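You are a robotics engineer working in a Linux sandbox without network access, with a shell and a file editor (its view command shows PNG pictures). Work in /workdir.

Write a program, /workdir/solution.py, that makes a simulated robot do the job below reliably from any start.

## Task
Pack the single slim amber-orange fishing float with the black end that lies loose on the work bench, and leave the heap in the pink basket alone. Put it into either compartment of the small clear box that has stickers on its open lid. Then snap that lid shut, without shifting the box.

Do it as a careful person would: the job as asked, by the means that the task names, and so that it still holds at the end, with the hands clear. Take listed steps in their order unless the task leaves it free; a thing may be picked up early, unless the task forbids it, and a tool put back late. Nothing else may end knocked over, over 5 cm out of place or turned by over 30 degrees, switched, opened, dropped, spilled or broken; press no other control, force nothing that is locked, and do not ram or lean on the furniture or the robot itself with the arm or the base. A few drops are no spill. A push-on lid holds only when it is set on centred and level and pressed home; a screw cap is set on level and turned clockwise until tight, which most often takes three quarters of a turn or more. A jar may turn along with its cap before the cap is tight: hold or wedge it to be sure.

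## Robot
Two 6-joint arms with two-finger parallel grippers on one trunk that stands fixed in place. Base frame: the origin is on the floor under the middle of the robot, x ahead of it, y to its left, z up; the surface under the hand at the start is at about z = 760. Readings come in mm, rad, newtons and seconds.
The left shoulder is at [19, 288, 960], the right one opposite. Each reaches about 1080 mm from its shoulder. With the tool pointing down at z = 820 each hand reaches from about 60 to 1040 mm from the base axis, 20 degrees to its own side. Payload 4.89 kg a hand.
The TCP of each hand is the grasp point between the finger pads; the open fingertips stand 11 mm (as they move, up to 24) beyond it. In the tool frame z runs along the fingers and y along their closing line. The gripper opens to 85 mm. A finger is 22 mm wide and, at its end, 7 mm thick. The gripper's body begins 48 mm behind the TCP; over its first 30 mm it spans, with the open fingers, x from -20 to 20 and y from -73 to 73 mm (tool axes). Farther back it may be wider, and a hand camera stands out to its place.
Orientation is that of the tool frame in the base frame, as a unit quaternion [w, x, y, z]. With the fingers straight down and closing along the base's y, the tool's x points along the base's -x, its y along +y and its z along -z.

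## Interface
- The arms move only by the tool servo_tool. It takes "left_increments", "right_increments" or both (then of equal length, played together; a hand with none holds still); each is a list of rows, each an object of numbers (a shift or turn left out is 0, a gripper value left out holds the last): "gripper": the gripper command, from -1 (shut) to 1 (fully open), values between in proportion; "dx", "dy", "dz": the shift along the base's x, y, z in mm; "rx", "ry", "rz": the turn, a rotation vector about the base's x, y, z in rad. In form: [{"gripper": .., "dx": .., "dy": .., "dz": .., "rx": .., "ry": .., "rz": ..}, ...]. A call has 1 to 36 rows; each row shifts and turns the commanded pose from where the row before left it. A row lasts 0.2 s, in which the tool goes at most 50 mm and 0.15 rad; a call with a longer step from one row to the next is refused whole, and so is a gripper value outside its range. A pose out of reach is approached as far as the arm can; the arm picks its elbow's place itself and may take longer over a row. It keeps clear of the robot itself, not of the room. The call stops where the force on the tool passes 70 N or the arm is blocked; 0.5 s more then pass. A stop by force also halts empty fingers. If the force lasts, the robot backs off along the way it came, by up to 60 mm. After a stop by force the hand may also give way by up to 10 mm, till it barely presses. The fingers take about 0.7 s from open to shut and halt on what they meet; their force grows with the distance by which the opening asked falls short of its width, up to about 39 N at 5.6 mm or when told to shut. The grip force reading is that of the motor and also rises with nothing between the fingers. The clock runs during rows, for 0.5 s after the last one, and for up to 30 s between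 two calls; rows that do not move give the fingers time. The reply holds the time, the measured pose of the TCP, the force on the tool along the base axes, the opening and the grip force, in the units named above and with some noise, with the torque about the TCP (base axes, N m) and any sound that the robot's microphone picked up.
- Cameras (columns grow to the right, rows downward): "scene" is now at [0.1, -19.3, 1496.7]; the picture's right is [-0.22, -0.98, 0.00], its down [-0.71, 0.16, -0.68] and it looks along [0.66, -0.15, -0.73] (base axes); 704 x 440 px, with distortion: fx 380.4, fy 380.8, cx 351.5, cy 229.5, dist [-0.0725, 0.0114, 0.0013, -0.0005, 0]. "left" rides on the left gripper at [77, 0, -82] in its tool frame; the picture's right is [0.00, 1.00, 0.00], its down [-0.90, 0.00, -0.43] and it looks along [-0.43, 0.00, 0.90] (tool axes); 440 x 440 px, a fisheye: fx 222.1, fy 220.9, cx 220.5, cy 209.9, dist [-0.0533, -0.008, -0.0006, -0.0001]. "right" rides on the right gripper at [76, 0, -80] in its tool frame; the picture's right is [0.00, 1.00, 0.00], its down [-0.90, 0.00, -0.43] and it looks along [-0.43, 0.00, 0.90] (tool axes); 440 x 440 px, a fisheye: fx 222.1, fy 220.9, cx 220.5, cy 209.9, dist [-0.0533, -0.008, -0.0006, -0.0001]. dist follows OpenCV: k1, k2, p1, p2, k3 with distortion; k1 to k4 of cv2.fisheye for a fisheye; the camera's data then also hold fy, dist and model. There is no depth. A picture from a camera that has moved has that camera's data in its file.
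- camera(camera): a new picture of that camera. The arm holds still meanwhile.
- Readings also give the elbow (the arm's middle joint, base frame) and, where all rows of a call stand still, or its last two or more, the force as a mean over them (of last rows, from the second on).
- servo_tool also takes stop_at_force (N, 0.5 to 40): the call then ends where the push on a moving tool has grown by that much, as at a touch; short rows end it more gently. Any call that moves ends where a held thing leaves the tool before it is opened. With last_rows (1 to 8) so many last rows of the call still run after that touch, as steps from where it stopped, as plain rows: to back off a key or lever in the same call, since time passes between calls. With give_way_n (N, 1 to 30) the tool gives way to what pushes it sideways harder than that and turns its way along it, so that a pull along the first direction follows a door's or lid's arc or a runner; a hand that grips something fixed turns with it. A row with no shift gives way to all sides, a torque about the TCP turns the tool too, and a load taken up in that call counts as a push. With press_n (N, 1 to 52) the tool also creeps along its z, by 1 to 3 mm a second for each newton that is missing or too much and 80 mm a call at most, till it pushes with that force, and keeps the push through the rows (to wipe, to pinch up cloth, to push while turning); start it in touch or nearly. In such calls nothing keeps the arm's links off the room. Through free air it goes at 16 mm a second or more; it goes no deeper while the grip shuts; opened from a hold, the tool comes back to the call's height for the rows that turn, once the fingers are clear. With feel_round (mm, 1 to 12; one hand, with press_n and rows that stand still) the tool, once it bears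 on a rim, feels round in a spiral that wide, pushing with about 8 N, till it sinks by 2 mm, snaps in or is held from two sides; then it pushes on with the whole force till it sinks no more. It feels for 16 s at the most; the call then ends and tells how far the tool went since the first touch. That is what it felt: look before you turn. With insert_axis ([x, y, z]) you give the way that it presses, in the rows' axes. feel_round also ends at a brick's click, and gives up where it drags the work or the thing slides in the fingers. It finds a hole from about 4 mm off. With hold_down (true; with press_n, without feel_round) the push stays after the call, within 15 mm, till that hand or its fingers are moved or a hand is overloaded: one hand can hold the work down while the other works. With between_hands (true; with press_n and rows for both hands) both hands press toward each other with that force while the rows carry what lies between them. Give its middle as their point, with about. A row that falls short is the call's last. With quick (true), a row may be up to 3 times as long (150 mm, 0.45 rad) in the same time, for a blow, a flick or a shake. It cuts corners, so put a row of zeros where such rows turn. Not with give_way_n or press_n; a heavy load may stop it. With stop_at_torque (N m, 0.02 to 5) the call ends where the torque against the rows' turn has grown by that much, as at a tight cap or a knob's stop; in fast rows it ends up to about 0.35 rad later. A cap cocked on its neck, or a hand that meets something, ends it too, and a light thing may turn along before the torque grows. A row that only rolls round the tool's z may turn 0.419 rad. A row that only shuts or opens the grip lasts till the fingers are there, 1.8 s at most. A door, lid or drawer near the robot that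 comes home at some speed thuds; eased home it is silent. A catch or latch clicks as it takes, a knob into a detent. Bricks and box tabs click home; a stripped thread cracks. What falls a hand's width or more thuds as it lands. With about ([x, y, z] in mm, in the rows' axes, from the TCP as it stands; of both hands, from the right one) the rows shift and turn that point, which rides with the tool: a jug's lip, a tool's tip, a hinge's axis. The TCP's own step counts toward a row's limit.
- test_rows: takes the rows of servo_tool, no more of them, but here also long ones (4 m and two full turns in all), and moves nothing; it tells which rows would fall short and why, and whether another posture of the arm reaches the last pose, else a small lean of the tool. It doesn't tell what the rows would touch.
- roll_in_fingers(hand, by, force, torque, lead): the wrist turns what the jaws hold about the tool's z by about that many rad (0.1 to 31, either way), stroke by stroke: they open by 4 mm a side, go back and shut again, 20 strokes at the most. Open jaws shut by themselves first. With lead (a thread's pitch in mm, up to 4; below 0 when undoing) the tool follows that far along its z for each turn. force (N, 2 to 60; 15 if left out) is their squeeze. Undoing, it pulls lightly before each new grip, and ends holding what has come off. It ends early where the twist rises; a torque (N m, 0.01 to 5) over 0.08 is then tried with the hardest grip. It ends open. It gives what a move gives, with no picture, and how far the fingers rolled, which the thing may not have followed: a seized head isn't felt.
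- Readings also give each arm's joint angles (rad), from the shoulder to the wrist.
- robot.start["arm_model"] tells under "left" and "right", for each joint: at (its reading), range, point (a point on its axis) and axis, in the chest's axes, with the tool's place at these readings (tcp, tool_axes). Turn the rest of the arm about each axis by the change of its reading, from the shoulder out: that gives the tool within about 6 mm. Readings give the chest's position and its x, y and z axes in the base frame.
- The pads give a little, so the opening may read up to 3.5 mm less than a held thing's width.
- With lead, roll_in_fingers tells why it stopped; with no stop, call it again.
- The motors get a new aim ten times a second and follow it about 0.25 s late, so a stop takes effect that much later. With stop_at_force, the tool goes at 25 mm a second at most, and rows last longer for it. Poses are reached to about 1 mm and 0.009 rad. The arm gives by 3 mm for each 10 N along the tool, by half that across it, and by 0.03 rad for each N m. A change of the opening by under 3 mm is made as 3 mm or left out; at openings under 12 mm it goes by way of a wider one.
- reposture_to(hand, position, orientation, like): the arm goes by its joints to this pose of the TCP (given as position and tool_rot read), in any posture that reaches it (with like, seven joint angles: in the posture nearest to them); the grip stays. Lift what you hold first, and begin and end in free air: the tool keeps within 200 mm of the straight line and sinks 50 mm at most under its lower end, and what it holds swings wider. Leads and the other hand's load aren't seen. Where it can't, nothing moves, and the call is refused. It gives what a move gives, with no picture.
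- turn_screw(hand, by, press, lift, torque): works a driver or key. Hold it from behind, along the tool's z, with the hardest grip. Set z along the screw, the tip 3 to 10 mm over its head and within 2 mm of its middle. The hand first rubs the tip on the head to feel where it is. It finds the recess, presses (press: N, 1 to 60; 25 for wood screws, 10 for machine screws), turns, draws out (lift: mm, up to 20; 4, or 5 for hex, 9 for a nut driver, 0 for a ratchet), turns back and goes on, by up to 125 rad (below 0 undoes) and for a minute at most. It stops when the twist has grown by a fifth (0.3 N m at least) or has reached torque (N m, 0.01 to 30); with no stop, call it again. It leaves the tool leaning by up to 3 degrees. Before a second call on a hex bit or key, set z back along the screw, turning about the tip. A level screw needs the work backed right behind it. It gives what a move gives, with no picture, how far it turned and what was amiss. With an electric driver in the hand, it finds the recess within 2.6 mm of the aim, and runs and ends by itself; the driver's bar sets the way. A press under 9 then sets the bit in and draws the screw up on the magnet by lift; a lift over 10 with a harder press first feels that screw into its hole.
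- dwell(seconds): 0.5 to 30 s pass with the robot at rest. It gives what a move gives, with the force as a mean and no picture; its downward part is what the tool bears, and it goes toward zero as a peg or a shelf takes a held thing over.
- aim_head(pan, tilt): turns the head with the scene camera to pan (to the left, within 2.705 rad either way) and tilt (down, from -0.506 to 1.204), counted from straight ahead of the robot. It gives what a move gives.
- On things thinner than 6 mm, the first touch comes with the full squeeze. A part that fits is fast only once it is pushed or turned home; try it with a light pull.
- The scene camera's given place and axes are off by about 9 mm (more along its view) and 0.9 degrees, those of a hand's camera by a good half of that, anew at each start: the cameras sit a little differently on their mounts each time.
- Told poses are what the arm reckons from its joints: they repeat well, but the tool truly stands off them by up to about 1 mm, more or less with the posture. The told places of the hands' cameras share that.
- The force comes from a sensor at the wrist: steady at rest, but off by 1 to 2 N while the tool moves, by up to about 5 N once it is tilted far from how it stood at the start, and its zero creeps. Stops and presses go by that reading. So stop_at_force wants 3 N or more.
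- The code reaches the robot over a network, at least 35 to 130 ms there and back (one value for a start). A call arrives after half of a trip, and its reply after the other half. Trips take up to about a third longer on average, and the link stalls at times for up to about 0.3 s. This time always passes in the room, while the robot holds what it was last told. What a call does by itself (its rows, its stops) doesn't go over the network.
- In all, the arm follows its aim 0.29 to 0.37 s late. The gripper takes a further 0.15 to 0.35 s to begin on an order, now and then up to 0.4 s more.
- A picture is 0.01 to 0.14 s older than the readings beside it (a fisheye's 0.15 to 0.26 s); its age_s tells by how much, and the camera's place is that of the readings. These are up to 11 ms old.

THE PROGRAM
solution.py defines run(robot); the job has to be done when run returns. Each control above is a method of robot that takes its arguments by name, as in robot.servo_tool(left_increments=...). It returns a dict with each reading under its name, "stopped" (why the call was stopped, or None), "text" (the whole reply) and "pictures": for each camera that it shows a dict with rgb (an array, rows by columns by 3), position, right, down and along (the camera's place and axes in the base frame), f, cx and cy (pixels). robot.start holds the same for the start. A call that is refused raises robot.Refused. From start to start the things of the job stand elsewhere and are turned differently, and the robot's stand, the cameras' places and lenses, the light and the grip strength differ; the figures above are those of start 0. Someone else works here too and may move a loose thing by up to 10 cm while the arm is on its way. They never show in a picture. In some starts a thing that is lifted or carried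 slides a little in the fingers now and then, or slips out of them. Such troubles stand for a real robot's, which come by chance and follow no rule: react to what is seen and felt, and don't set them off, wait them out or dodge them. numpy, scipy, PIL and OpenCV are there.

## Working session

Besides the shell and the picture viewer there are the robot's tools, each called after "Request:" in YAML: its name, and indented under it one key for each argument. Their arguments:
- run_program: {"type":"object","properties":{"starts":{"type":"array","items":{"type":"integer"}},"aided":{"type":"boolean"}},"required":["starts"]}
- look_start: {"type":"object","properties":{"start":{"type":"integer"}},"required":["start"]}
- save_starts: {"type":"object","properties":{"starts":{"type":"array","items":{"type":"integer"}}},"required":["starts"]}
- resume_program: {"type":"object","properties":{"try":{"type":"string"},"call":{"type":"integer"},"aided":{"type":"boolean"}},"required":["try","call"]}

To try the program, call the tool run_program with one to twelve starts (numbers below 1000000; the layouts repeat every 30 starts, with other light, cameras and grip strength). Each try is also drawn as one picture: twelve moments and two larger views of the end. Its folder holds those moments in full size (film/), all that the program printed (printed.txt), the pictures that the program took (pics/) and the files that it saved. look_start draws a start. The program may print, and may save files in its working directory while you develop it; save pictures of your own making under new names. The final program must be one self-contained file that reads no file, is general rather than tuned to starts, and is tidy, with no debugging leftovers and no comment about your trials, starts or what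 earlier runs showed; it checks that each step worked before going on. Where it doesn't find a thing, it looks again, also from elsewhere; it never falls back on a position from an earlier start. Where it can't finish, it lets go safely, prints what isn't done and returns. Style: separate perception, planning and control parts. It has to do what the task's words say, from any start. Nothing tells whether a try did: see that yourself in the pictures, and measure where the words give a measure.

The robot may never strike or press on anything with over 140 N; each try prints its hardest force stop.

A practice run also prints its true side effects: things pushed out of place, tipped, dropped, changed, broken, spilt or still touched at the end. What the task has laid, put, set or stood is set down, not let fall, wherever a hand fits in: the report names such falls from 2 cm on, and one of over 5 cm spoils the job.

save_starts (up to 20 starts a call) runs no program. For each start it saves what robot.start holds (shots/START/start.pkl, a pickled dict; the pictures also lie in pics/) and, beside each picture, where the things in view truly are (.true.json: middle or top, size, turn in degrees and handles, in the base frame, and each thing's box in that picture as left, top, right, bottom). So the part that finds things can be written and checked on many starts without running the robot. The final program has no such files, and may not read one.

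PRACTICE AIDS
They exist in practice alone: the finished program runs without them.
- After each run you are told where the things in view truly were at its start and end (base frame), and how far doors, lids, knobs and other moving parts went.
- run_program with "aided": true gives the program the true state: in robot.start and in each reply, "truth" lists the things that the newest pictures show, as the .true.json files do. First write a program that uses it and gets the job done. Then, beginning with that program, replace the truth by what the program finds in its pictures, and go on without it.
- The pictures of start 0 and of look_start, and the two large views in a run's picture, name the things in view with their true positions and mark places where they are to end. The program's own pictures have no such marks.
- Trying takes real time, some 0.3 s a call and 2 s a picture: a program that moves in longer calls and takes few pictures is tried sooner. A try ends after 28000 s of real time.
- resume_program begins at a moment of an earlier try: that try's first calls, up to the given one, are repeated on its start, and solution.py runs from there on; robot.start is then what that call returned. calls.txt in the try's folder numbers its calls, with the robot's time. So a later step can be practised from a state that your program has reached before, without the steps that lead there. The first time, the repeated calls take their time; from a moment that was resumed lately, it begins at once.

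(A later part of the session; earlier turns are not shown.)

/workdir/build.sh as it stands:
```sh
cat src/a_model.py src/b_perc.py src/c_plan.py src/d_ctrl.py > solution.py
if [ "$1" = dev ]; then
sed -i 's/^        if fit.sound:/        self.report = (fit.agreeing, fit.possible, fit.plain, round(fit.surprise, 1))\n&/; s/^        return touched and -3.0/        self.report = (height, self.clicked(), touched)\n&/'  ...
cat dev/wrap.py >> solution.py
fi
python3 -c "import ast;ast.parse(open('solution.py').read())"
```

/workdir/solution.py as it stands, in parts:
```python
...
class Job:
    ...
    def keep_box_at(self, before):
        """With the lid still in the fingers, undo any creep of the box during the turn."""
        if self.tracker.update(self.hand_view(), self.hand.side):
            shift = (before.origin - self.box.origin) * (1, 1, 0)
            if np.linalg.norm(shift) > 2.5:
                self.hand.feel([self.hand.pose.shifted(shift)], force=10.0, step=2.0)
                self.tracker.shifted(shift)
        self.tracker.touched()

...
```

```bash
cd /workdir && cat src/a_model.py src/c_plan.py
```

```text
"""Pack the loose amber float into the stickered box and snap its lid shut.

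The head camera finds the float, the box and the basket roughly; the hand
cameras measure them closely.  The float is carried low and set down in a
compartment.  The lid's hinge is stiffer than the light box's hold on the
bench, so the lid is pinched at a corner and turned about its hinge until it
leans well forward, and only then pushed down and pressed home.

Lengths are in mm, angles in rad, forces in N, all in the base frame.
"""
from dataclasses import dataclass, replace
from itertools import product

import cv2
import numpy as np
from scipy.spatial.transform import Rotation

# =============================================================================
# Shapes of the things and of the hand
# =============================================================================

SIDES = ("left", "right")
UP = np.array([0.0, 0.0, 1.0])

BENCH_Z = 760.0
WORK_AREA = (330.0, 1000.0, -620.0, 560.0)      # x from, x to, y from, y to

FLOAT_RADIUS = 4.6
FLOAT_LENGTH = 49.0
FLOAT_BODY_AREA = 205.0     # the amber part, seen from above

# Box frame: x along the hinge, y towards it, z up from the bench.
RIM_X, RIM_Y, RIM_Z = 62.2, 43.3, 30.0
BOX_FLOOR = 3.3
DIVIDER_X = 2.0
HINGE_Y = 46.0
LID_RADIUS = 90.0           # from the hinge to the lid's free edge
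LID_DEPTH = 6.4             # from the lid's rim to its outer face
LID_OPEN = np.radians(120.0)

BASKET_FOOT, BASKET_TOP = 30.0, 135.0           # above the bench
BASKET_FLARE = 35.0

TIP = 24.0                  # nearly shut fingertips beyond the TCP
FULL_GAP = 85.0


class Failure(Exception):
    """A step of the job could not be done."""


def wrap(angle):
    return (angle + np.pi) % (2 * np.pi) - np.pi


def unit(vector):
    return vector / np.maximum(np.linalg.norm(vector, axis=-1, keepdims=True), 1e-9)


def turn(vector):
    return Rotation.from_rotvec(vector).as_matrix()


def heading(angle):
    return np.array([np.cos(angle), np.sin(angle), 0.0])


def pointing_down(yaw):
    """Tool axes with the fingers down; the hand camera looks towards `yaw`."""
    return turn(UP * yaw) @ np.diag([-1.0, 1.0, -1.0])


@dataclass(frozen=True)
class Pose:
    position: np.ndarray
    axes: np.ndarray

    @classmethod
    def at_tips(cls, tips, axes):
        return cls(tips - TIP * axes[:, 2], axes)

    @property
    def tips(self):
        return self.position + TIP * self.axes[:, 2]

    def shifted(self, by):
        return Pose(self.position + by, self.axes)

    def backed(self, distance):
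        return self.shifted(-distance * self.axes[:, 2])

    def at_height(self, z):
        return self.shifted(UP * (z - self.position[2]))


@dataclass(frozen=True)
class Box:
    x: float
    y: float
    z: float
    yaw: float
    lid: float

    @property
    def origin(self):
        return np.array([self.x, self.y, self.z])

    @property
    def axes(self):
        return turn(UP * self.yaw)

    @property
    def hinge(self):
        return self.on_body([0.0, HINGE_Y, RIM_Z])

    @property
    def lid_axes(self):
        """Along the hinge, from it to the free edge, and out of the outer face."""
        c, s = np.cos(self.lid), np.sin(self.lid)
        return self.axes @ np.array([[1, 0, 0], [0, -c, s], [0, s, c]])

    def on_body(self, points):
        return self.origin + np.asarray(points) @ self.axes.T

    def on_lid(self, points):
        return self.hinge + np.asarray(points) @ self.lid_axes.T

    def to_body(self, points):
        return (np.asarray(points) - self.origin) @ self.axes

    def to_lid(self, points):
        return (np.asarray(points) - self.hinge) @ self.lid_axes


@dataclass(frozen=True)
class Float:
    middle: np.ndarray      # of its amber body
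    yaw: float


def on_bench(point):
    """The middle of a float that lies on the bench under a point."""
    return np.array([point[0], point[1], BENCH_Z + FLOAT_RADIUS])


def tip_retreat(gap):
    """How far the fingertips draw back as they open."""
    return 13.0 * (gap / FULL_GAP) ** 2.5


def hand_parts(gap):
    """The hand as convex parts, each given by its corners in the tool frame."""
    half, tip = gap / 2, TIP - tip_retreat(gap)

    def prism(outline, x_from, x_to):
        return np.array([(x, y, z) for x in (x_from, x_to) for y, z in outline])

    finger = [(half, tip), (half + 7.5, tip), (half + 17, tip - 38), (half, tip - 38)]
    link = [(half, tip - 38), (half + 17, tip - 38), (half + 32, tip - 48),
            (68, -65), (68, -92), (10, -92)]
    parts = []
    for sign in (1, -1):
        parts.append(prism([(sign * y, z) for y, z in finger], -11, 11))
        parts.append(prism([(sign * y, z) for y, z in link], -20, 20))
    parts.append(prism([(-42, -62), (42, -62), (42, -240), (-42, -240)], -42, 42))
    parts.append(prism([(-25, -68), (25, -68), (25, -115), (-25, -115)], 42, 100))
    return parts


# =============================================================================
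# Planning
# =============================================================================

TRAVEL_Z = BENCH_Z + 185.0          # the fingertips pass over lid and basket
CARRY_HEIGHT = RIM_Z + 12.0         # of the fingertips; a slipped float falls no farther
PARKED = {"left": (380.0, 570.0, 1080.0), "right": (380.0, -570.0, 1080.0)}
PINCH_RADIUS = LID_RADIUS - 18.0
PUSH_RADIUS = LID_RADIUS - 5.0
LID_GIVE = 1.5                      # the pinched lid runs ahead in the pads by so much
PUSH_FROM = np.radians(63.0)        # below this angle a push holds the box down


def yaw_of(axes):
    return np.arctan2(-axes[1, 0], -axes[0, 0])


def blend(start, end, spin, via=(), step=20.0, turn_step=0.1):
    """Poses from start to end by way of some positions, spinning about the vertical."""
    corners = np.array([start.position, *via, end.position])
    lengths = np.concatenate([[0], np.cumsum(np.linalg.norm(np.diff(corners, axis=0), axis=1) + 1e-6)])
    rest = Rotation.from_matrix(turn(-UP * spin) @ end.axes @ start.axes.T).as_rotvec()
    count = int(max(lengths[-1] / step, (abs(spin) + np.linalg.norm(rest)) / turn_step)) + 1
    shares = np.linspace(0, 1, count + 1)[1:]
    positions = np.stack([np.interp(shares * lengths[-1], lengths, c) for c in corners.T], axis=1)
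    axes = turn(np.outer(shares, UP * spin)) @ turn(np.outer(shares, rest)) @ start.axes
    return [Pose(p, a) for p, a in zip(positions, axes)]


class Reach:
    """What one arm can reach in the posture that it starts in."""

    MAX_STRETCH = 0.985

    def __init__(self, start, side):
        model = start["arm_model"][side]
        joints = [i for i, (low, high) in enumerate(model["range"]) if high > low]
        chest, chest_axes = np.array(start["chest position"]), np.array(start["chest axes"])
        points = chest + np.array(model["point"])[joints] @ chest_axes
        across, along_wrist = np.array(model["axis"])[[joints[1], joints[4]]] @ chest_axes
        tcp = chest + np.array(model["tcp"]) @ chest_axes
        tool_z = np.array(model["tool_axes"])[2] @ chest_axes
        self.base = np.array([*points[0, :2], points[1, 2]])
        self.hand_length = (tcp - points[4]) @ tool_z
        wrist = tcp - self.hand_length * tool_z
        self.side_offset = (wrist - self.base) @ across
        self.wrist_length = abs((wrist - points[3]) @ along_wrist)
        self.arm_length = np.linalg.norm(np.cross(np.diff(points[1:4], axis=0), across), axis=1).sum()
        self.max_roll = model["range"][joints[5]][1] - 0.08

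    def posture(self, poses):
        """For each pose the arm's stretch (1 is straight) and the wrist's roll."""
        axes = np.array([pose.axes for pose in poses])
        tool_x, tool_z = axes[..., 0], axes[..., 2]
        wrist = np.array([pose.position for pose in poses]) - self.hand_length * tool_z - self.base
        distance = np.maximum(np.hypot(wrist[:, 0], wrist[:, 1]), abs(self.side_offset))
        bearing = np.arctan2(wrist[:, 1], wrist[:, 0]) - np.arcsin(self.side_offset / distance)
        across = np.stack([-np.sin(bearing), np.cos(bearing), 0 * bearing], axis=1)
        outward = unit(np.cross(tool_z, across))
        stretch = np.linalg.norm(np.cross(wrist - self.wrist_length * outward, across), axis=1)
        roll = np.arctan2((np.cross(outward, tool_x) * tool_z).sum(axis=1), -(outward * tool_x).sum(axis=1))
        return stretch / self.arm_length, roll

    def allows(self, poses):
        stretch, roll = self.posture(poses)
        return stretch.max() < self.MAX_STRETCH and abs(np.unwrap(roll)).max() < self.max_roll

    def strain(self, poses):
        """A cost that grows near the ends of the arm's reach and of the wrist's roll."""
        stretch, roll = self.posture(poses)
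        return 60 * max(0.0, stretch.max() - 0.94) + 3 * max(0.0, abs(roll).max() - 2.6)

    def route(self, start, end, **options):
        """Poses from start to end, the way round that the wrist's range allows."""
        spin = wrap(yaw_of(end.axes) - yaw_of(start.axes))
        poses = blend(start, end, spin, **options)
        if abs(np.unwrap(self.posture([start] + poses)[1])[-1]) > np.pi:
            poses = blend(start, end, spin - np.copysign(2 * np.pi, spin), **options)
        return poses


def hand_points(gap):
    points = []
    for part in hand_parts(gap):
        shares = np.linspace(0, 1, 13)[:, None, None, None]
        points.append((part[:, None] * shares + part * (1 - shares)).reshape(-1, 3))
    points = np.concatenate(points)
    return points[np.unique(np.floor(points / 5.0), axis=0, return_index=True)[1]]


def distance_to_block(points, low, high):
    beyond = np.maximum(np.array(low) - points, points - np.array(high))
    return np.linalg.norm(np.maximum(beyond, 0), axis=-1) + np.minimum(beyond.max(axis=-1), 0)


class Obstacles:
    """The box, its lid and the basket, as far as the hand could meet them."""

    WALLS = [((x - 1, -RIM_Y, 0), (x + 1, RIM_Y, RIM_Z)) for x in (-RIM_X, DIVIDER_X, RIM_X)] + [
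        ((-RIM_X, y - 1, 0), (RIM_X, y + 1, RIM_Z)) for y in (-RIM_Y, RIM_Y)]
    LID = ((-RIM_X - 1, 0, 0), (RIM_X + 1, LID_RADIUS + 3, LID_DEPTH))
    FAR = 60.0

    def __init__(self, box, basket):
        self.box, self.basket = box, basket

    def from_basket(self, points):
        if self.basket is None:
            return np.full(points.shape[:-1], self.FAR)
        edges = np.roll(self.basket, -1, axis=0) - self.basket
        normals = unit(edges @ np.array([[0, -1], [1, 0]]))
        normals *= np.sign(((self.basket - self.basket.mean(axis=0)) * normals).sum(axis=1))[:, None]
        beside = (points[..., :2] @ normals.T - (self.basket * normals).sum(axis=1)).max(axis=-1)
        above = points[..., 2] - BENCH_Z - BASKET_TOP
        taper = np.interp(-above, (20.0, BASKET_TOP - BASKET_FOOT), (0.0, 0.6 * BASKET_FLARE))
        return np.maximum(beside + taper, above)

    def clearance(self, poses, shape, box=True):
        """The least room round a hand's shape (tool frame points) over these poses."""
        points = np.concatenate([pose.position + shape @ pose.axes.T for pose in poses])
        points = points[points[:, 2] < BENCH_Z + BASKET_TOP + self.FAR]
        room = self.from_basket(points).min(initial=self.FAR)
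        if box:
            near = points[np.linalg.norm(points - self.box.hinge, axis=1) < 115 + self.FAR]
            room = distance_to_block(self.box.to_lid(near), *self.LID).min(initial=room)
            low = self.box.to_body(near[near[:, 2] < self.box.z + RIM_Z + 20])
            for wall in self.WALLS:
                room = distance_to_block(low, *wall).min(initial=room)
        return float(room)


def tightness(room):
    """A cost that grows as the room round the hand shrinks."""
    return max(0.0, 18.0 - room) ** 2 / 30


def viewing_pose(reach, target, yaw, z):
    """A pose in reach whose camera looks down on the target, or None."""
    inward = unit((reach.base - target) * (1, 1, 0))
    for pull, twist in product((0, 40, 80, 120), (0, 0.35, -0.35)):
        position = target + 50 * heading(yaw + twist) + pull * inward
        pose = Pose(position, pointing_down(yaw + twist)).at_height(z)
        if reach.allows([pose]):
            return pose
    return None


@dataclass(frozen=True)
class Grasp:
    pose: Pose          # fingertips just over the surface
    lean: float         # about the closing line
    gap: float
    width: float        # of the float between the pads
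    offset: float       # of the float's middle along the tool's x
    room: float         # round the hand on its way down
    cost: float

    @property
    def by_ends(self):
        return self.width > FLOAT_LENGTH / 2

    @property
    def lift(self):
        """The first way up: straight off the surface, then back along the fingers."""
        raised = self.pose.shifted(5 * UP)
        return [raised, raised.backed((CARRY_HEIGHT - 6) / np.cos(self.lean))]


def holding_pose(middle, yaw, lean, offset):
    """The pose in which the pads' low ends hold a level float that has this middle."""
    axes = pointing_down(yaw) @ turn([0, lean, 0])
    tips = middle + offset * heading(yaw) + UP * (11 * abs(np.sin(lean)) + 1.0 - FLOAT_RADIUS)
    return Pose.at_tips(tips, axes)


def free_to_turn(obstacles, thing, twist):
    """Whether the closing fingers can turn the float without its ends pushing at anything."""
    line = np.outer(np.linspace(-0.5, 0.5, 11), [FLOAT_LENGTH, 0, 0])
    return obstacles.clearance([Pose(thing.middle, pointing_down(thing.yaw + twist))], line) > FLOAT_RADIUS


def plan_grasp(reach, obstacles, thing):
    """The roomiest and most upright way to take the float across its body, or None."""
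    best = None
    leans, twists, slides = (0, 0.17, -0.17, 0.33, -0.33, 0.5, -0.5), (0, 0.3, -0.3), (0, 7, -7)
    for gap, gap_cost in ((30.0, 0.0), (17.0, 1.5)):
        shape = np.concatenate([hand_points(gap), hand_points(2 * FLOAT_RADIUS)])
        for slide, flip, lean, twist in product(slides, (0, np.pi), leans, twists):
            cost = gap_cost + 8 * abs(lean) + 8 * abs(twist) + 0.7 * abs(slide)
            offset = slide - 15 * np.sin(lean)
            if abs(offset) > 8 or (best and cost >= best.cost):
                continue
            pose = holding_pose(thing.middle, thing.yaw + flip + twist, lean, offset)
            way = [pose.backed(d) for d in (0, 15, 30, 50, 75, 100, 130)]
            if not reach.allows(way) or (twist and not free_to_turn(obstacles, thing, twist)):
                continue
            room = obstacles.clearance([p.shifted(2 * UP) for p in way], shape)
            cost += tightness(room) + reach.strain(way)
            if room > 2.0 and (best is None or cost < best.cost):
                best = Grasp(pose, lean, gap, 2 * FLOAT_RADIUS, offset, room, cost)
    return best


def plan_end_grasp(reach, obstacles, thing):
    """A hold on the two ends of a float that lies too near the box for a finger, or None."""
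    gap, options = FLOAT_LENGTH + 12.0, []
    shape = np.concatenate([hand_points(gap), hand_points(FLOAT_LENGTH)])
    twists = (0, 0.1, -0.1, 0.2, -0.2, 0.3, -0.3)
    for flip, lean, twist, side in product((1, -1), (0, 0.15, -0.15), twists, (0, 1, -1)):
        offset = side * (8.5 - FLOAT_LENGTH / 2 * abs(twist))       # both ends stay on the pads
        pose = holding_pose(thing.middle, thing.yaw + flip * np.pi / 2 + twist, lean, offset)
        way = [pose.backed(d - tip_retreat(gap)) for d in (0, 15, 30, 50, 75, 130)]
        room = obstacles.clearance(way, shape)
        if room > 1.0 and reach.allows(way):
            cost = tightness(room) + 15 * abs(lean) + 8 * abs(twist) + 0.3 * abs(offset)
            options.append(Grasp(pose, lean, gap, FLOAT_LENGTH, offset, room, cost))
    return min(options, key=lambda grasp: grasp.cost, default=None)


@dataclass(frozen=True)
class Spot:
    """A place on the box's floor, and the hand's turn and lean there."""
    x: float
    y: float
    turn: float
    lean: float

    def pose(self, box, offset):
        middle = box.on_body([self.x, self.y, BOX_FLOOR + FLOAT_RADIUS])
        return holding_pose(middle, box.yaw + np.pi / 2 + self.turn, self.lean, offset)


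def over(pose):
    return pose.shifted(UP * (CARRY_HEIGHT - BOX_FLOOR))


def plan_spot(reach, obstacles, held_lean, offset):
    """The best spot of the two compartments for this arm to set the float down, or None."""
    shape, best, least = hand_points(15.0), None, np.inf
    middles = ((DIVIDER_X - RIM_X) / 2, (DIVIDER_X + RIM_X) / 2)
    leans = sorted({held_lean, held_lean / 2, 0.0}, key=abs, reverse=True)
    for lean, flip, twist, y, x in product(leans, (0, np.pi), (0, 0.25, -0.25), (-2.0, -9.0), middles):
        cost = 6 * abs(lean - held_lean) + 0.2 * flip + 2 * abs(twist) + 0.05 * abs(y)
        spot = Spot(x, y, flip + twist, lean)
        pose = spot.pose(obstacles.box, offset)
        way = [pose, over(pose), pose.at_height(TRAVEL_Z - 60), pose.at_height(TRAVEL_Z)]
        if cost < least and reach.allows(way):
            room = obstacles.clearance(way, shape)
            cost += tightness(room) + reach.strain(way)
            if room > 3.0 and cost < least:
                best, least = spot, cost
    return best


def plan_carry(reach, obstacles, start, end, gap):
    """A short, low way round the lid; failing that, a way over it."""
    level = start.tips + np.outer((-32, -22, 22, 32), heading(yaw_of(start.axes)))
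    shape = np.concatenate([hand_points(gap), (level - start.position) @ start.axes])
    box, z = obstacles.box, start.position[2]
    wanted = min(7.0, obstacles.clearance([start, end], shape) - 1.0)

    def backing_out(direction):
        return blend(start, start.shifted(60 * heading(direction)), 0.0, step=15.0)

    lead = [start]
    if obstacles.clearance(lead, shape) < 30:
        leads = [way for way in map(backing_out, np.arange(12) * np.pi / 6) if reach.allows(way)]
        lead = max(leads + [lead], key=lambda way: obstacles.clearance(way, shape)
                   + 0.2 * obstacles.clearance(way[-1:], shape))
    first = lead[-1]

    # Of two ways round, the one towards the basket is the surer to stay over the bench.
    inland = box.origin[:2] if obstacles.basket is None else obstacles.basket.mean(axis=0)

    def length(via):
        corners = np.array([first.position, *via, end.position])
        outermost = np.linalg.norm(corners[:, :2] - inland, axis=1).max()
        return np.linalg.norm(np.diff(corners, axis=0), axis=1).sum() + 2 * outermost + 30 * len(via)

    ring = [box.on_body([x, y, z - box.z]) for x, y in product((-180, -125, 0, 125, 180), (-110, 0, 90, 160))]
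    ring = [p for p in ring if obstacles.clearance([Pose(p, end.axes)], shape[shape[:, 2] > -40]) > wanted]
    for via in sorted([()] + [(p,) for p in ring] + list(product(ring, ring)), key=length)[:120]:
        poses = reach.route(first, end, via=via, step=15.0)
        if reach.allows(poses) and obstacles.clearance(poses, shape) > wanted:
            return lead + poses
    high, above = first.backed(TRAVEL_Z - z), end.at_height(TRAVEL_Z)
    return lead + reach.route(first, high) + reach.route(high, above) + reach.route(above, end)


def plan_free_place(reaches, obstacles, held, landmark):
    """The pose that lays the held float in the open where these arms reach, or None.

    Only places between the box and the landmark or the basket are sure to be on the bench.
    """
    shape, origin = hand_points(held.width + 20.0), obstacles.box.origin
    marks = [landmark] + ([] if obstacles.basket is None else [obstacles.basket.mean(axis=0)])
    for mark, share in product(marks, np.linspace(0.1, 1.0, 10)):
        middle = on_bench(origin + share * (on_bench(mark) - origin))
        pose = holding_pose(middle, yaw_of(held.pose.axes), held.lean, held.offset)
        way = [pose.backed(-tip_retreat(held.width)), pose.at_height(TRAVEL_Z)]
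        in_reach = all(reach.allows(way[:1]) and reach.allows(way[1:]) for reach in reaches)
        if in_reach and obstacles.clearance(way, shape) > 18:
            return way[0]
    return None


@dataclass(frozen=True)
class Pinch:
    """A hold on a corner of the lid, with the hand in the lid's plane."""
    corner: float       # which end of the hinge
    facing: float       # 1: the camera is over the lid's middle
    lean: float         # outward, in the lid's plane
    until: float        # the lid angle at which the hand lets go

    def pose(self, box, angle):
        lid = replace(box, lid=angle)
        along, out, _ = lid.lid_axes.T
        z = -np.cos(self.lean) * out - self.corner * np.sin(self.lean) * along
        x = self.facing * (-self.corner * np.cos(self.lean) * along + np.sin(self.lean) * out)
        corner = lid.on_lid([self.corner * (RIM_X - 6.0), LID_RADIUS, LID_DEPTH / 2 - 0.2])
        axes = np.stack([x, np.cross(z, x), z], axis=1)
        return Pose.at_tips(corner + (LID_RADIUS - PINCH_RADIUS) * z, axes)

    def swing(self, box, step=np.radians(3.0)):
        shares = np.linspace(0, 1, int(abs(box.lid - self.until) / step) + 2)
        poses = [self.pose(box, box.lid + share * (self.until - box.lid)) for share in shares]
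        return [pose.shifted(share * LID_GIVE * box.axes[:, 1]) for pose, share in zip(poses, shares)]

    def way(self, box):
        swing = self.swing(box, np.radians(10.0))
        return [swing[0].backed(d) for d in (75, 45, 20)] + swing + [swing[-1].backed(d) for d in (20, 45)]


def plan_pinches(reach, obstacles):
    """(cost, pinch) for the ways in which this arm can turn the lid forward, best first."""
    shape, options = hand_points(24.0), []
    for corner, facing, lean, until in product((1, -1), (1, -1), (0, 0.25, -0.25, 0.5), (50, 58)):
        pinch = Pinch(corner, facing, lean, np.radians(until))
        way = pinch.way(obstacles.box)
        if reach.allows(way) and reach.allows([way[0].at_height(max(TRAVEL_Z, way[0].position[2]))]):
            room = obstacles.clearance(way, shape, box=False)
            cost = 3 * abs(lean) + 3 * (facing < 0) + 0.1 * (until - 50)
            if room > 5.0:
                options.append((cost + tightness(room - 10) + reach.strain(way), pinch))
    return sorted(options, key=lambda option: option[0])


def push_way(box, quarter):
    """Shut fingertips follow the lid's outer face down; `quarter` turns the hand by right angles."""
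    axes = pointing_down(box.yaw + quarter * np.pi / 2)
    behind = (11.0 if quarter % 2 else 7.5) * box.axes[:, 1]
    angles = np.arange(PUSH_FROM + np.radians(8.0), np.radians(-4.0), -np.radians(2.0))
    arc = [replace(box, lid=angle).on_lid([0, PUSH_RADIUS, LID_DEPTH]) for angle in angles]
    way = [Pose.at_tips(point + behind, axes) for point in arc]
    return [way[0].shifted(25 * UP)] + way


def plan_push(reach, obstacles, yaw):
    """The hand's turn, in right angles from the hinge, for pushing the lid down, or None."""
    shape, options = hand_points(0.0), []
    for quarter in range(4):
        way = push_way(obstacles.box, quarter)
        way = [way[0].at_height(TRAVEL_Z)] + way[::3] + [way[-1].at_height(TRAVEL_Z)]
        room = obstacles.clearance(way, shape, box=False)
        if reach.allows(way) and room > 5.0:
            cost = 0.2 * abs(wrap(yaw_of(way[0].axes) - yaw)) + 2 * (quarter == 3)
            options.append((cost + tightness(room - 10) + reach.strain(way), quarter))
    return min(options)[1] if options else None
```

```bash
cd /workdir && cat src/b_perc.py; cat dev/wrap.py; cat sm.py; ls runs | tail -20
```

```text
# =============================================================================
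# Perception
# =============================================================================

class View:
    """A picture and the camera that took it."""

    def __init__(self, picture, hand_pose=None, gap=FULL_GAP):
        self.picture = picture
        self.rgb = np.asarray(picture["rgb"], np.float32)
        self.grey = self.rgb.mean(axis=2)
        self.position = np.asarray(picture["position"], float)
        self.axes = np.array([picture[k] for k in ("right", "down", "along")], float)
        self.fisheye = picture.get("model") == "fisheye"
        self.mount = np.zeros(6)
        self.usable = np.zeros(self.grey.shape, np.uint8)
        self.usable[2:-2, 2:-2] = 1
        if hand_pose is not None:
            self._hide_hand(hand_pose, gap)

    def _hide_hand(self, pose, gap):
        rows, columns = np.indices(self.grey.shape)
        radius = np.hypot(columns - self.picture["cx"], rows - self.picture["cy"])
        self.usable[radius > 0.47 * self.grey.shape[1]] = 0
        hidden = np.zeros_like(self.usable)
        for part in hand_parts(gap)[:4]:
            between = np.concatenate([part, (part[:, None] + part).reshape(-1, 3) / 2])
            pixels = self.project(pose.position + between @ pose.axes.T)
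            cv2.fillConvexPoly(hidden, cv2.convexHull(pixels.astype(np.int32)), 1)
        hidden[int(0.76 * hidden.shape[0]):] = 1
        self.usable[cv2.dilate(hidden, np.ones((7, 7), np.uint8)) > 0] = 0

    @property
    def centre(self):
        """Where the camera truly stands, as far as its mount is known."""
        return self.position + self.mount[:3] @ self.axes

    def project(self, points, mount=None):
        """Pixels of points; `mount` is the camera's shift and turn on its holder."""
        mount = self.mount if mount is None else mount
        local = ((points - self.position) @ self.axes.T - mount[:3]) @ turn(mount[3:])
        x, y, z = np.moveaxis(local, -1, 0)
        k = self.picture["dist"]
        radius = np.hypot(x, y) + 1e-9
        angle = np.arctan2(radius, z)
        if self.fisheye:
            a = np.minimum(angle, 1.5)
            scale = a * np.polyval([k[3], k[2], k[1], k[0], 1], a * a) / radius
            u, v = x * scale, y * scale
        else:
            scale = np.tan(np.minimum(angle, 1.1)) / radius
            x, y = x * scale, y * scale
            r2 = x * x + y * y
            scale = np.polyval([k[4], k[1], k[0], 1], r2)
            u = x * scale + 2 * k[2] * x * y + k[3] * (r2 + 2 * x * x)
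            v = y * scale + k[2] * (r2 + 2 * y * y) + 2 * k[3] * x * y
        p = self.picture
        return np.stack([p["f"] * u + p["cx"], p["fy"] * v + p["cy"]], axis=-1)

    def sees(self, pixels):
        return sample(self.usable, pixels, cv2.INTER_NEAREST) > 0

    def pixel_size(self, point):
        return np.linalg.norm(point - self.position, axis=-1) / self.picture["f"]


def sample(image, pixels, method=cv2.INTER_LINEAR):
    grid = np.asarray(pixels, np.float32)
    values = cv2.remap(image, grid if grid.ndim == 3 else grid[None], None, method)
    return values if grid.ndim == 3 else values[0]


def level_grid(area, z, step):
    x, y = np.meshgrid(np.arange(area[0], area[1], step), np.arange(area[2], area[3], step))
    return np.stack([x, y, np.full_like(x, z)], axis=-1)


def area_around(point, reach):
    return point[0] - reach, point[0] + reach, point[1] - reach, point[1] + reach


def disc(radius):
    size = 2 * int(round(radius)) + 1
    return cv2.getStructuringElement(cv2.MORPH_ELLIPSE, (size, size))


def blobs(mask):
    count, labels = cv2.connectedComponents(mask.astype(np.uint8))
    return (labels == label for label in range(1, count))


# ---- the float and the basket -----------------------------------------------

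class Colours:
    """Colour classes of picture samples, with the dark mat taken as neutral."""

    def __init__(self, view, pixels):
        rgb, grey = view.rgb[view.usable > 0], view.grey[view.usable > 0]
        low, high = np.percentile(grey, (15, 55))
        mat = np.median(rgb[(grey >= low) & (grey <= high)], axis=0) + 1.0
        red, green, blue = np.moveaxis(sample(view.rgb, pixels) * mat.mean() / mat, -1, 0)
        self.warmth = red - blue
        hue = (green - blue) / np.maximum(self.warmth, 1.0)
        self.shaded_amber = (self.warmth > 9) & (red > 1.5 * blue) & (hue > 0.25) & (hue < 0.75)
        self.amber = self.shaded_amber & (self.warmth > 35) & (hue > 0.3)
        self.red = (self.warmth > 35) & (red > 1.5 * blue) & (hue < 0.22)
        self.pink = (red - green > 45) & (red > 1.5 * green) & (blue > green + 8)
        brightest = np.maximum.reduce([red, green, blue])
        self.vivid = brightest - np.minimum.reduce([red, green, blue]) > np.maximum(0.3 * brightest + 10, 48)


def find_floats(view, area, step, z=BENCH_Z + FLOAT_RADIUS):
    """Amber bodies of the float's size that lie by themselves, likeliest first."""
    grid = level_grid(area, z, step)
    pixels = view.project(grid)
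    colours, seen = Colours(view, pixels), view.sees(pixels)
    found = []
    for blob in blobs(colours.amber & seen):
        if blob.sum() * step ** 2 < 0.3 * FLOAT_BODY_AREA:
            continue
        peak = np.percentile(colours.warmth[blob], 90)
        body = grid[blob & (colours.warmth > 0.5 * peak)]
        middle = body.mean(axis=0)
        size = len(body) * step ** 2 / FLOAT_BODY_AREA
        blur = view.pixel_size(middle)
        if peak < 60 or not 0.4 < size < 1.6 + 0.6 * blur:
            continue
        distance = np.linalg.norm(grid - middle, axis=-1)
        ring = (distance > 34) & (distance < 55) & seen
        clutter = colours.vivid[ring].mean() if ring.any() else 1.0
        spread, directions = np.linalg.eigh(np.cov(body[:, :2].T))
        if clutter > 0.35 or np.sqrt(spread[1]) > 9.0 + 2.0 * blur:
            continue
        axis = directions[:, 1]
        tip = grid[colours.red & seen & (distance > 14) & (distance < 30)]
        if len(tip) * step ** 2 > 6:
            to_tip = unit((tip.mean(axis=0) - middle)[:2])
            if abs(to_tip @ axis) > 0.8:
                axis = to_tip
        misfit = abs(np.log(size)) + 6 * clutter - peak / 100
        found.append((misfit, Float(middle, np.arctan2(axis[1], axis[0]))))
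    return [thing for _, thing in sorted(found, key=lambda pair: pair[0])]


def find_held_float(view, pose):
    """Where the amber body sits between the pads, along the tool's x, or None."""
    step = 0.5
    local = level_grid((-35.0, 35.0, -4.5, 4.5), TIP - 4.0, step)
    amber = Colours(view, view.project(pose.position + local @ pose.axes.T)).shaded_amber
    amber = cv2.morphologyEx(amber.astype(np.uint8), cv2.MORPH_CLOSE, disc(2))
    bodies = [local[blob][:, 0] for blob in blobs(amber)]
    bodies = [x for x in bodies if 0.3 < len(x) * step ** 2 / FLOAT_BODY_AREA < 1.5 and abs(x).min() < 11]
    return float(max(bodies, key=len).mean()) if bodies else None


def cross_sights(first, second):
    """The point seen at two (camera position, apparent point) pairs."""
    (a, at_a), (b, at_b) = first, second
    u, v = unit(at_a - a), unit(at_b - b)
    s, t = np.linalg.lstsq(np.stack([u, -v], axis=1), b - a, rcond=None)[0]
    return (a + s * u + b + t * v) / 2


def find_basket(view):
    """The outline of the pink basket's rim as a convex polygon, or None."""
    step = 4.0
    area = (300.0, 1400.0, -800.0, 800.0)
    rows, columns = np.indices(view.grey.shape)
    pink = Colours(view, np.stack([columns, rows], axis=-1)).pink & (view.usable > 0)
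    pink = cv2.morphologyEx(pink.astype(np.uint8), cv2.MORPH_CLOSE, disc(3))
    blob = max(blobs(pink), key=np.sum, default=None)
    if blob is None or blob.sum() < 500:
        return None
    silhouette = np.zeros_like(pink)
    cv2.fillConvexPoly(silhouette, cv2.convexHull(cv2.findNonZero(blob.astype(np.uint8))), 1)
    top, foot = (level_grid(area, BENCH_Z + z, step) for z in (BASKET_TOP, BASKET_FOOT))
    at_top, at_foot = (sample(silhouette, view.project(g), cv2.INTER_NEAREST) for g in (top, foot))
    inside = (at_top > 0) & (cv2.dilate(at_foot, disc(BASKET_FLARE / step)) > 0)
    if inside.sum() < 100:
        return None
    return cv2.convexHull(top[inside][:, :2].astype(np.float32))[:, 0].astype(float)


# ---- the box ----------------------------------------------------------------

def line_points(lines, spacing):
    """Points along lines, with their line's direction and number."""
    points, directions, numbers = [], [], []
    for number, (start, end) in enumerate(np.array(lines, float)):
        count = int(np.linalg.norm(end - start) / spacing) + 1
        points.append(np.linspace(start, end, count))
        directions.append(np.tile(unit(end - start), (count, 1)))
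        numbers.append(np.full(count, number))
    return np.concatenate(points), np.concatenate(directions), np.concatenate(numbers)


# The rims show as bright lines; rounded corners, catch and hinges are left out.
LINE_Z = RIM_Z - 0.6
BODY_LINES = [((x, -37, LINE_Z), (x, 35, LINE_Z)) for x in (-RIM_X, DIVIDER_X, RIM_X)] + [
    ((s * 14, -RIM_Y, LINE_Z), (s * 55, -RIM_Y, LINE_Z)) for s in (-1, 1)]
BACK_LINE = ((-55, RIM_Y, LINE_Z), (55, RIM_Y, LINE_Z))
LID_LINES = [((s * 62, 12, 0.5), (s * 62, 83, 0.5)) for s in (-1, 1)] + [
    ((s * 14, LID_RADIUS, 0.9), (s * 55, LID_RADIUS, 0.9)) for s in (-1, 1)]
BODY_EDGES = line_points(BODY_LINES, 4.0)
LID_EDGES = line_points(LID_LINES, 4.0)


def edge_points(box, ahead=0.0):
    return np.concatenate([box.on_body(BODY_EDGES[0] + ahead * BODY_EDGES[1]),
                           box.on_lid(LID_EDGES[0] + ahead * LID_EDGES[1])])


def search_boxes(view, area, step, count=1):
    """Places where the picture's bright lines best match the open box."""
    margin = 130.0
    padded = (area[0] - margin, area[1] + margin, area[2] - margin, area[3] + margin)
    inset = int(margin / step)
    level = np.log(view.grey + 10.0)

    def curvature(z):
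        pixels = view.project(level_grid(padded, z, step))
        plan = cv2.GaussianBlur(sample(level, pixels), (0, 0), 1.0)
        seen = cv2.erode(view.sees(pixels).astype(np.uint8), disc(2))
        return [-cv2.Sobel(plan, cv2.CV_32F, dx, dy) * seen for dx, dy in ((2, 0), (1, 1), (0, 2))]

    upright = Box(0.0, 0.0, BENCH_Z, 0.0, LID_OPEN)
    lines = [upright.on_body(line) for line in BODY_LINES + [BACK_LINE]]
    lines += [upright.on_lid(line) for line in LID_LINES[2:]]
    layers = {z: curvature(z) for z in {round(line[0, 2]) for line in lines}}
    height, width = (n - 2 * inset for n in next(iter(layers.values()))[0].shape)
    best, best_yaw = np.zeros((2, height, width), np.float32)
    for yaw in np.radians(np.arange(-180.0, 180.0, 3.0)):
        score = np.zeros_like(best)
        for line in lines:
            start, end = line @ turn(UP * yaw).T
            ny, nx = unit(end - start)[:2] * (1, -1)
            xx, xy, yy = layers[round(start[2])]
            ridge = np.clip(float(nx * nx) * xx + float(2 * nx * ny) * xy + float(ny * ny) * yy, -0.4, 0.4)
            offsets = np.rint(np.linspace(start, end, 8)[:, :2] / step).astype(int) + inset
            along = sum(ridge[j:j + height, i:i + width] for i, j in offsets) / len(offsets)
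            score += np.sqrt(np.maximum(cv2.dilate(along, disc(1)), 0))
        best_yaw[score > best] = yaw
        best = np.maximum(best, score)
    xx, _, yy = layers[round(BENCH_Z + LINE_Z)]
    busy = cv2.blur(np.minimum(np.abs(xx + yy), 0.4), (2 * inset + 1,) * 2)[inset:-inset, inset:-inset]
    smooth = cv2.GaussianBlur(best, (0, 0), 0.8) - 8.0 * busy
    found = []
    for _ in range(count):
        j, i = np.unravel_index(smooth.argmax(), smooth.shape)
        found.append(Box(padded[0] + (i + inset) * step, padded[2] + (j + inset) * step,
                         BENCH_Z, float(best_yaw[j, i]), LID_OPEN))
        cv2.circle(smooth, (int(i), int(j)), int(70 / step), 0, -1)
    return found


# Stickers on the lid: middle along the hinge and out from it, width, height.
STICKERS = ((33.5, 48.5, 32.0, 17.0), (45.0, 19.5, 13.0, 13.0), (-36.0, 22.5, 17.0, 12.0))


def sticker_match(view, box):
    """How well the lid's face, at the box's lid angle, shows the stickers (-1 to 1)."""
    local = level_grid((-56.0, 56.0, 9.0, 82.0), LID_DEPTH, 1.0)
    pixels = view.project(box.on_lid(local))
    seen = view.sees(pixels)
    facing = unit(view.position - box.on_lid([0, 45, 0])) @ box.lid_axes[:, 2]
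    if seen.mean() < 0.6 or abs(facing) < 0.15:
        return 0.0
    pattern = np.zeros(seen.shape, np.float32)
    for x, y, width, height in STICKERS:
        pattern[(abs(local[..., 0] - x) < width / 2) & (abs(local[..., 1] - y) < height / 2)] = 1
    face = sample(view.rgb, pixels)
    face[~seen] = np.median(face[seen], axis=0)
    contrast = face - cv2.medianBlur(face.astype(np.uint8), 41)
    light = cv2.GaussianBlur(contrast.mean(axis=2), (0, 0), 0.8)
    yellow = cv2.GaussianBlur(contrast @ np.float32([0.5, 0.5, -1.0]), (0, 0), 1.5)
    marks = np.minimum(np.hypot(light, 2.5 * np.maximum(yellow, 0)), 20.0)
    marks, pattern = (cv2.GaussianBlur(a, (0, 0), 2.0)[seen] for a in (marks, pattern))
    if min(marks.std(), pattern.std()) < 1e-3:
        return 0.0
    return float(np.corrcoef(marks, pattern)[0, 1])


def find_stickered_box(view, area, likely_lid):
    """The box in an area, turned so that its lid shows the stickers, or None."""
    rough = search_boxes(view, area, 1.5)[0]
    angles = [likely_lid, *np.radians(np.arange(0.0, 183.0, 4.0))]
    options = [replace(rough, yaw=rough.yaw + flip, lid=lid) for flip in (0, np.pi) for lid in angles]
    found = max(options, key=lambda box: sticker_match(view, box) - min(0.2, abs(box.lid - likely_lid)))
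    return found if sticker_match(view, found) > 0.4 else None


def edge_visibility(view, box):
    """Which edge points can show as a bright line at all, and which must."""
    camera, points = box.to_lid(view.position), box.to_lid(edge_points(box))
    on_lid = np.arange(len(points)) >= len(BODY_EDGES[0])
    share = points[:, 2] / (points[:, 2] - camera[2] + 1e-9)
    x, y, _ = (points + share[:, None] * (camera - points)).T
    veiled = (share > 0) & (share < 1) & (abs(x) < RIM_X + 4) & (y > -4) & (y < LID_RADIUS + 4)
    from_outside = camera[2] > 0.2 * np.linalg.norm(camera)     # the lid's rim shows as a band
    possible = view.sees(view.project(edge_points(box))) & ~(on_lid & from_outside)
    return possible, possible & (on_lid | ~veiled)


def measure_edges(view, box, reach):
    """The bright line nearest to each edge point: pixels, normals, and whether found."""
    points = edge_points(box)
    pixels = view.project(points)
    normals = unit(view.project(edge_points(box, 1.0)) - pixels) @ np.array([[0, 1], [-1, 0]])
    steps = np.arange(-reach, reach + 0.01, 0.125)
    flank = (1.6 + 0.9 / view.pixel_size(points))[:, None]
    smooth = cv2.GaussianBlur(view.grey, (0, 0), 0.7)
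    numbers = np.concatenate([BODY_EDGES[2], LID_EDGES[2] + len(BODY_LINES)])
    order = np.arange(len(numbers))
    neighbours = (numbers[:, None] == numbers) & (abs(order[:, None] - order) <= 1)
    neighbours = neighbours / neighbours.sum(axis=1, keepdims=True)

    def profile(shift):
        places = pixels[:, None] + (steps + shift)[..., None] * normals[:, None]
        return neighbours @ sample(smooth, places, cv2.INTER_CUBIC)

    middle, before, after = profile(0 * flank), profile(-flank), profile(flank)
    strength = middle - np.maximum(before, after)
    peak = (2 * middle - before - after) * (strength > 0)
    best = (peak * np.exp(-0.5 * (steps / (1.5 * reach)) ** 2)).argmax(axis=1)
    near = abs(steps - steps[best][:, None]) < 1.0
    best = np.where(near, peak, -1.0).argmax(axis=1)
    found = (strength[order, best] > 4.0) & (abs(steps[best]) < reach - 0.1)
    return pixels + steps[best][:, None] * normals, normals, found


@dataclass(frozen=True)
class Fit:
    """The tracker's state as one picture has it."""
    state: np.ndarray
    information: np.ndarray
    agreeing: int           # edge points that lie on a bright line
    possible: int
    plain: int
    surprise: float         # squared standard deviations from what was known

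    @property
    def score(self):
        return self.agreeing - self.surprise

    @property
    def sound(self):
        return self.agreeing > max(22, 0.35 * self.possible, 0.55 * self.plain) and self.surprise < 40


class BoxTracker:
    """The box's pose and the hand cameras' mounts, refined picture by picture.

    The state holds the Box's five values, then shift and turn of each camera;
    while a picture is fitted, the arm's error in that picture follows.
    """

    LOOSE = np.array([30.0, 30.0, 1.0, 0.3, 0.3])
    NUDGED = np.array([3.0, 3.0, 0.3, 0.03, 0.06])
    MOUNT = np.array([3.5, 3.5, 5.0, 0.006, 0.006, 0.006])
    MOUNTS = {"left": slice(5, 11), "right": slice(11, 17)}
    ARM_ERROR = 0.4

    def __init__(self, box):
        self.mean = np.concatenate([[box.x, box.y, box.z, box.yaw, box.lid], np.zeros(12)])
        self.covariance = np.diag(np.concatenate([self.LOOSE, self.MOUNT, self.MOUNT]) ** 2)
        self.pictures = dict.fromkeys(SIDES, 0)

    @property
    def box(self):
        return Box(*self.mean[:5])

    def mount(self, side):
        return self.mean[self.MOUNTS[side]].copy()

    def knows_camera(self, side):
        return self.pictures[side] >= 3

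    def touched(self, lid=None):
        """Allow for a small shift of the box, and for a new lid angle."""
        self.covariance[:5, :5] += np.diag(self.NUDGED ** 2)
        if lid is not None:
            self.mean[4] = lid

    def shifted(self, by):
        self.mean[:2] += by[:2]

    def update(self, view, side):
        """Take in a picture; False, and no change, where it doesn't show the box there."""
        first_steps = [np.zeros(20)]
        if not self.knows_camera(side) or self.covariance[0, 0] > 2.0 ** 2:
            # A rough state can settle on the wrong lines, so several are tried.
            nearer = self.MOUNTS[side].start + 2
            for index, size in ((0, 6.0), (1, 6.0), (4, 0.1), (4, 0.2), (nearer, 8.0)):
                first_steps += [sign * size * np.eye(20)[index] for sign in (1, -1)]
        fit = max((self._fit(view, side, step) for step in first_steps), key=lambda fit: fit.score)
        if fit.sound:
            self.mean, self.covariance = fit.state[:17], np.linalg.inv(fit.information)[:17, :17]
            self.pictures[side] += 1
        view.mount = self.mount(side)
        return fit.sound

    def _fit(self, view, side, first_step):
        mount = self.MOUNTS[side]
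        prior_mean = np.concatenate([self.mean, np.zeros(3)])
        prior = np.eye(20) / self.ARM_ERROR ** 2
        prior[:17, :17] = np.linalg.inv(self.covariance)
        state = prior_mean + first_step
        deltas = 0.02 / np.sqrt(np.diag(prior))

        def predict(s):
            return view.project(edge_points(Box(*s[:5])) + s[17:], s[mount])

        for reach in (8.0, 5.0, 3.0, 2.5):
            view.mount = state[mount]
            possible, plain = edge_visibility(view, Box(*state[:5]))
            pixels, normals, found = measure_edges(view, Box(*state[:5]), reach)
            found &= possible
            base = predict(state)
            slope = np.stack([((predict(state + d * e) - base) * normals).sum(axis=1) / d
                              for d, e in zip(deltas, np.eye(20))], axis=1)
            offset, change = ((pixels - base) * normals).sum(axis=1), np.zeros(20)
            for scale in np.geomspace(reach, 0.7, 6):
                weight = found / (1 + ((offset - slope @ change) / scale) ** 2)
                information = prior + slope.T @ (weight[:, None] * slope)
                pull = slope.T @ (weight * offset) + prior @ (prior_mean - state)
                change = np.linalg.solve(information, pull)
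            state = state + change
        agrees = found & (abs(offset - slope @ change) < 1.2)
        surprise = (state - prior_mean) @ prior @ (state - prior_mean)
        return Fit(state, information, agrees.sum(), possible.sum(), plain.sum(), surprise)


# ---- development wrapper ----
import pickle as _pk
_LOG=[]
_SH=[]
_T={}
_call=Link.call
def _c(self,control,**a):
    r=_call(self,control,**a)
    for t in r.get('truth') or []: _T[t['name']]=t
    if control=='camera':
        p=dict(r['pictures'][a['camera']]);p['cam']=a['camera'];p['truth']=[t for t in r.get('truth') or [] if t['name'] in('amber float','labelled sorting box','labelled sorting box lid')]
        p['state']={k:v for k,v in self.readings.items() if k not in('pictures','truth','text','arm_model')}
        _SH.append(p)
    if r.get('heard'): _p('heard',r['heard'])
    if r.get('stopped') and 'as much as was asked' not in r['stopped']: _p('STOP',r['stopped'])
    if control=='test_rows' and 'short' in r['text']: _p(r['text'])
    _T['t']=self.readings['time']
    return r
Link.call=_c
def _p(*a): _LOG.append(f"{_T.get('t',0):6.1f} #{len(_SH)-1} "+' '.join(str(x) for x in a))
def _tb():
    b=_T.get('labelled sorting box');l=_T.get('labelled sorting box lid')
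    return (b['centre'],b['yaw'],b['tilt'],l and l['now']) if b else None
_up=BoxTracker.update
def _u(self,view,side,*a,**k):
    ok=_up(self,view,side,*a,**k);b=self.box
    _SH[-1]['est']=(ok,self.mean.copy())
    _p('box',ok,[float(x) for x in self.report],np.round([b.x,b.y,b.z,np.degrees(wrap(b.yaw)),np.degrees(b.lid)],1).tolist(),'st',round(sticker_match(view,b),2),'true',_tb())
    return ok
BoxTracker.update=_u
_ff=find_floats
def find_floats(view,*a,**k):
    r=_ff(view,*a,**k);f=_T.get('amber float')
    _p('floats',[(np.round(x.middle[:2],1).tolist(),round(np.degrees(x.yaw))) for x in r],'true',f and (f['centre'],f['yaw']))
    return r
_fh=find_held_float
def find_held_float(*a):
    r=_fh(*a);_p('held',r);return r
def _trace(cls,name,show=lambda s,r:''):
    f=getattr(cls,name)
    def g(self,*a,**k):
        try: r=f(self,*a,**k)
        except Exception as e:
            _p(name,'raised',repr(e)); raise
        _p(name,show(self,r)); return r
    setattr(cls,name,g)
_trace(Job,'use',lambda s,r:s.hand.side)
_trace(Job,'pick',lambda s,r:(s.held.lean,s.held.gap,round(s.held.cost,1),s.hand.gap))
_trace(Job,'touch_down',lambda s,r:s.hand.pose.tips.round(1))
_trace(Job,'with_height',lambda s,r:r.middle.round(1))
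_trace(Job,'choose_pinch',lambda s,r:r)
_trace(Job,'lay_aside');_trace(Job,'reach_for',lambda s,r:(s.hand.gap,s.hand.pose.axes[:,2].round(2)));_trace(Hand,'grip',lambda s,r:s.gap);_trace(Job,'turn_lid');_trace(Job,'deliver')
_trace(Job,'lid_is_shut',lambda s,r:(r,s.report))
_trace(Hand,'press_harder',lambda s,r:(round(float(s.pose.tips[2]),1),r))
_run=run
def run(robot):
    for t in robot.start.get('truth') or []: _T[t['name']]=t
    try: _run(robot)
    finally:
        open('log.txt','w').write('\n'.join(_LOG)+'\n'); _pk.dump(_SH,open('shots.pkl','wb'))
import sys,glob,re,pickle,numpy as np,os
# short summary of runs
for d in sorted(glob.glob(f'runs/{sys.argv[1]}_*'),key=lambda d:int(d.split('start')[1])):
    L=open(d+'/log.txt').read().split('\n')
    print('==',d[5:],L[-2][:7],open(d+'/printed.txt').read().strip().replace('\n',' | ')[:600])
    tr=[]
    for l in L:
        m=re.search(r" box (\w+) \[(.*?)\] \[(.*?)\].* true \(\[(.*?)\], (\S+), (\S+), (\S+)\)",l)
        if m:
            t=(m[4].replace('.0','').replace(' ',''),m[5],m[7])
            if not tr or tr[-1]!=t: tr.append(t)
            if m[1]=='False': print('  ',l[:150])
        elif re.search('raised|STOP|thud|short',l): print('  ',l[:170])
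    fl=[]
    for l in L:
        if "touch_down" in l: break
        m=re.search(r"floats.*true \((.*)\)",l)
        if m and (not fl or fl[-1]!=m[1]): fl.append(m[1])
    if len(fl)>1: print("   FLOAT MOVED",fl)
    print('   box',' > '.join('/'.join(t) for t in tr))
    print('   ',[re.sub(r'np\.\w+\(|\)','',l.split(None,2)[2])[:48] for l in [re.sub(r'(\.\d\d)\d+',r'\1',l) for l in L] if re.search(' pick |held|choose|lid_is',l)])
    print('   ',[l.split('harder ')[1] for l in L if 'harder (' in l][-3:])
015_start9
016_start100
016_start107
016_start41
016_start42
016_start43
016_start44
016_start45
016_start46
016_start48
016_start49
016_start60
016_start64
017_start49
018_start3
018_start41
018_start49
018_start60
018_start7
018_start8
```

```bash
cd /workdir && sh build.sh dev && sed -i 's/if np.linalg.norm(shift) > 2.5:/if _p("keep_box shift", shift.round(1).tolist()) or np.linalg.norm(shift) > 0.3:/' solution.py && grep -n "keep_box shift" solution.py && python3 sm.py 018 | grep -E "==|box "
```

```text
1498:            if _p("keep_box shift", shift.round(1).tolist()) or np.linalg.norm(shift) > 0.3:
== 018_start3  149.4  Done: the float is in the box and the lid is snapped shut.
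   box 648,-189,775/32.0/120.1 > 650,-190,775/32.0/49.9 > 650,-190,775/32.0/49.8
== 018_start7  148.6  Done: the float is in the box and the lid is snapped shut.
   box 746,-67,775/34.0/120.1 > 745,-67,777/34.0/47.6 > 744,-66,775/33.0/48.3
== 018_start8  154.8  Done: the float is in the box and the lid is snapped shut.
   box 596,-266,775/167.0/120.1 > 595,-269,775/166.0/49.6 > 595,-269,775/166.0/49.4
== 018_start41  141.5  Done: the float is in the box and the lid is snapped shut.
   box 640,-151,775/90.0/120.1 > 639,-151,775/89.0/49.6 > 639,-151,775/89.0/49.4
== 018_start49  127.8  Done: the float is in the box and the lid is snapped shut.
   box 624,-92,775/-169.0/120.1 > 624,-92,775/-170.0/49.8 > 624,-92,775/-170.0/49.7
== 018_start60  131.0  Done: the float is in the box and the lid is snapped shut.
   box 686,-73,775/-118.0/120.1 > 685,-73,775/-117.0/50.6 > 686,-73,775/-117.0/50.4
```

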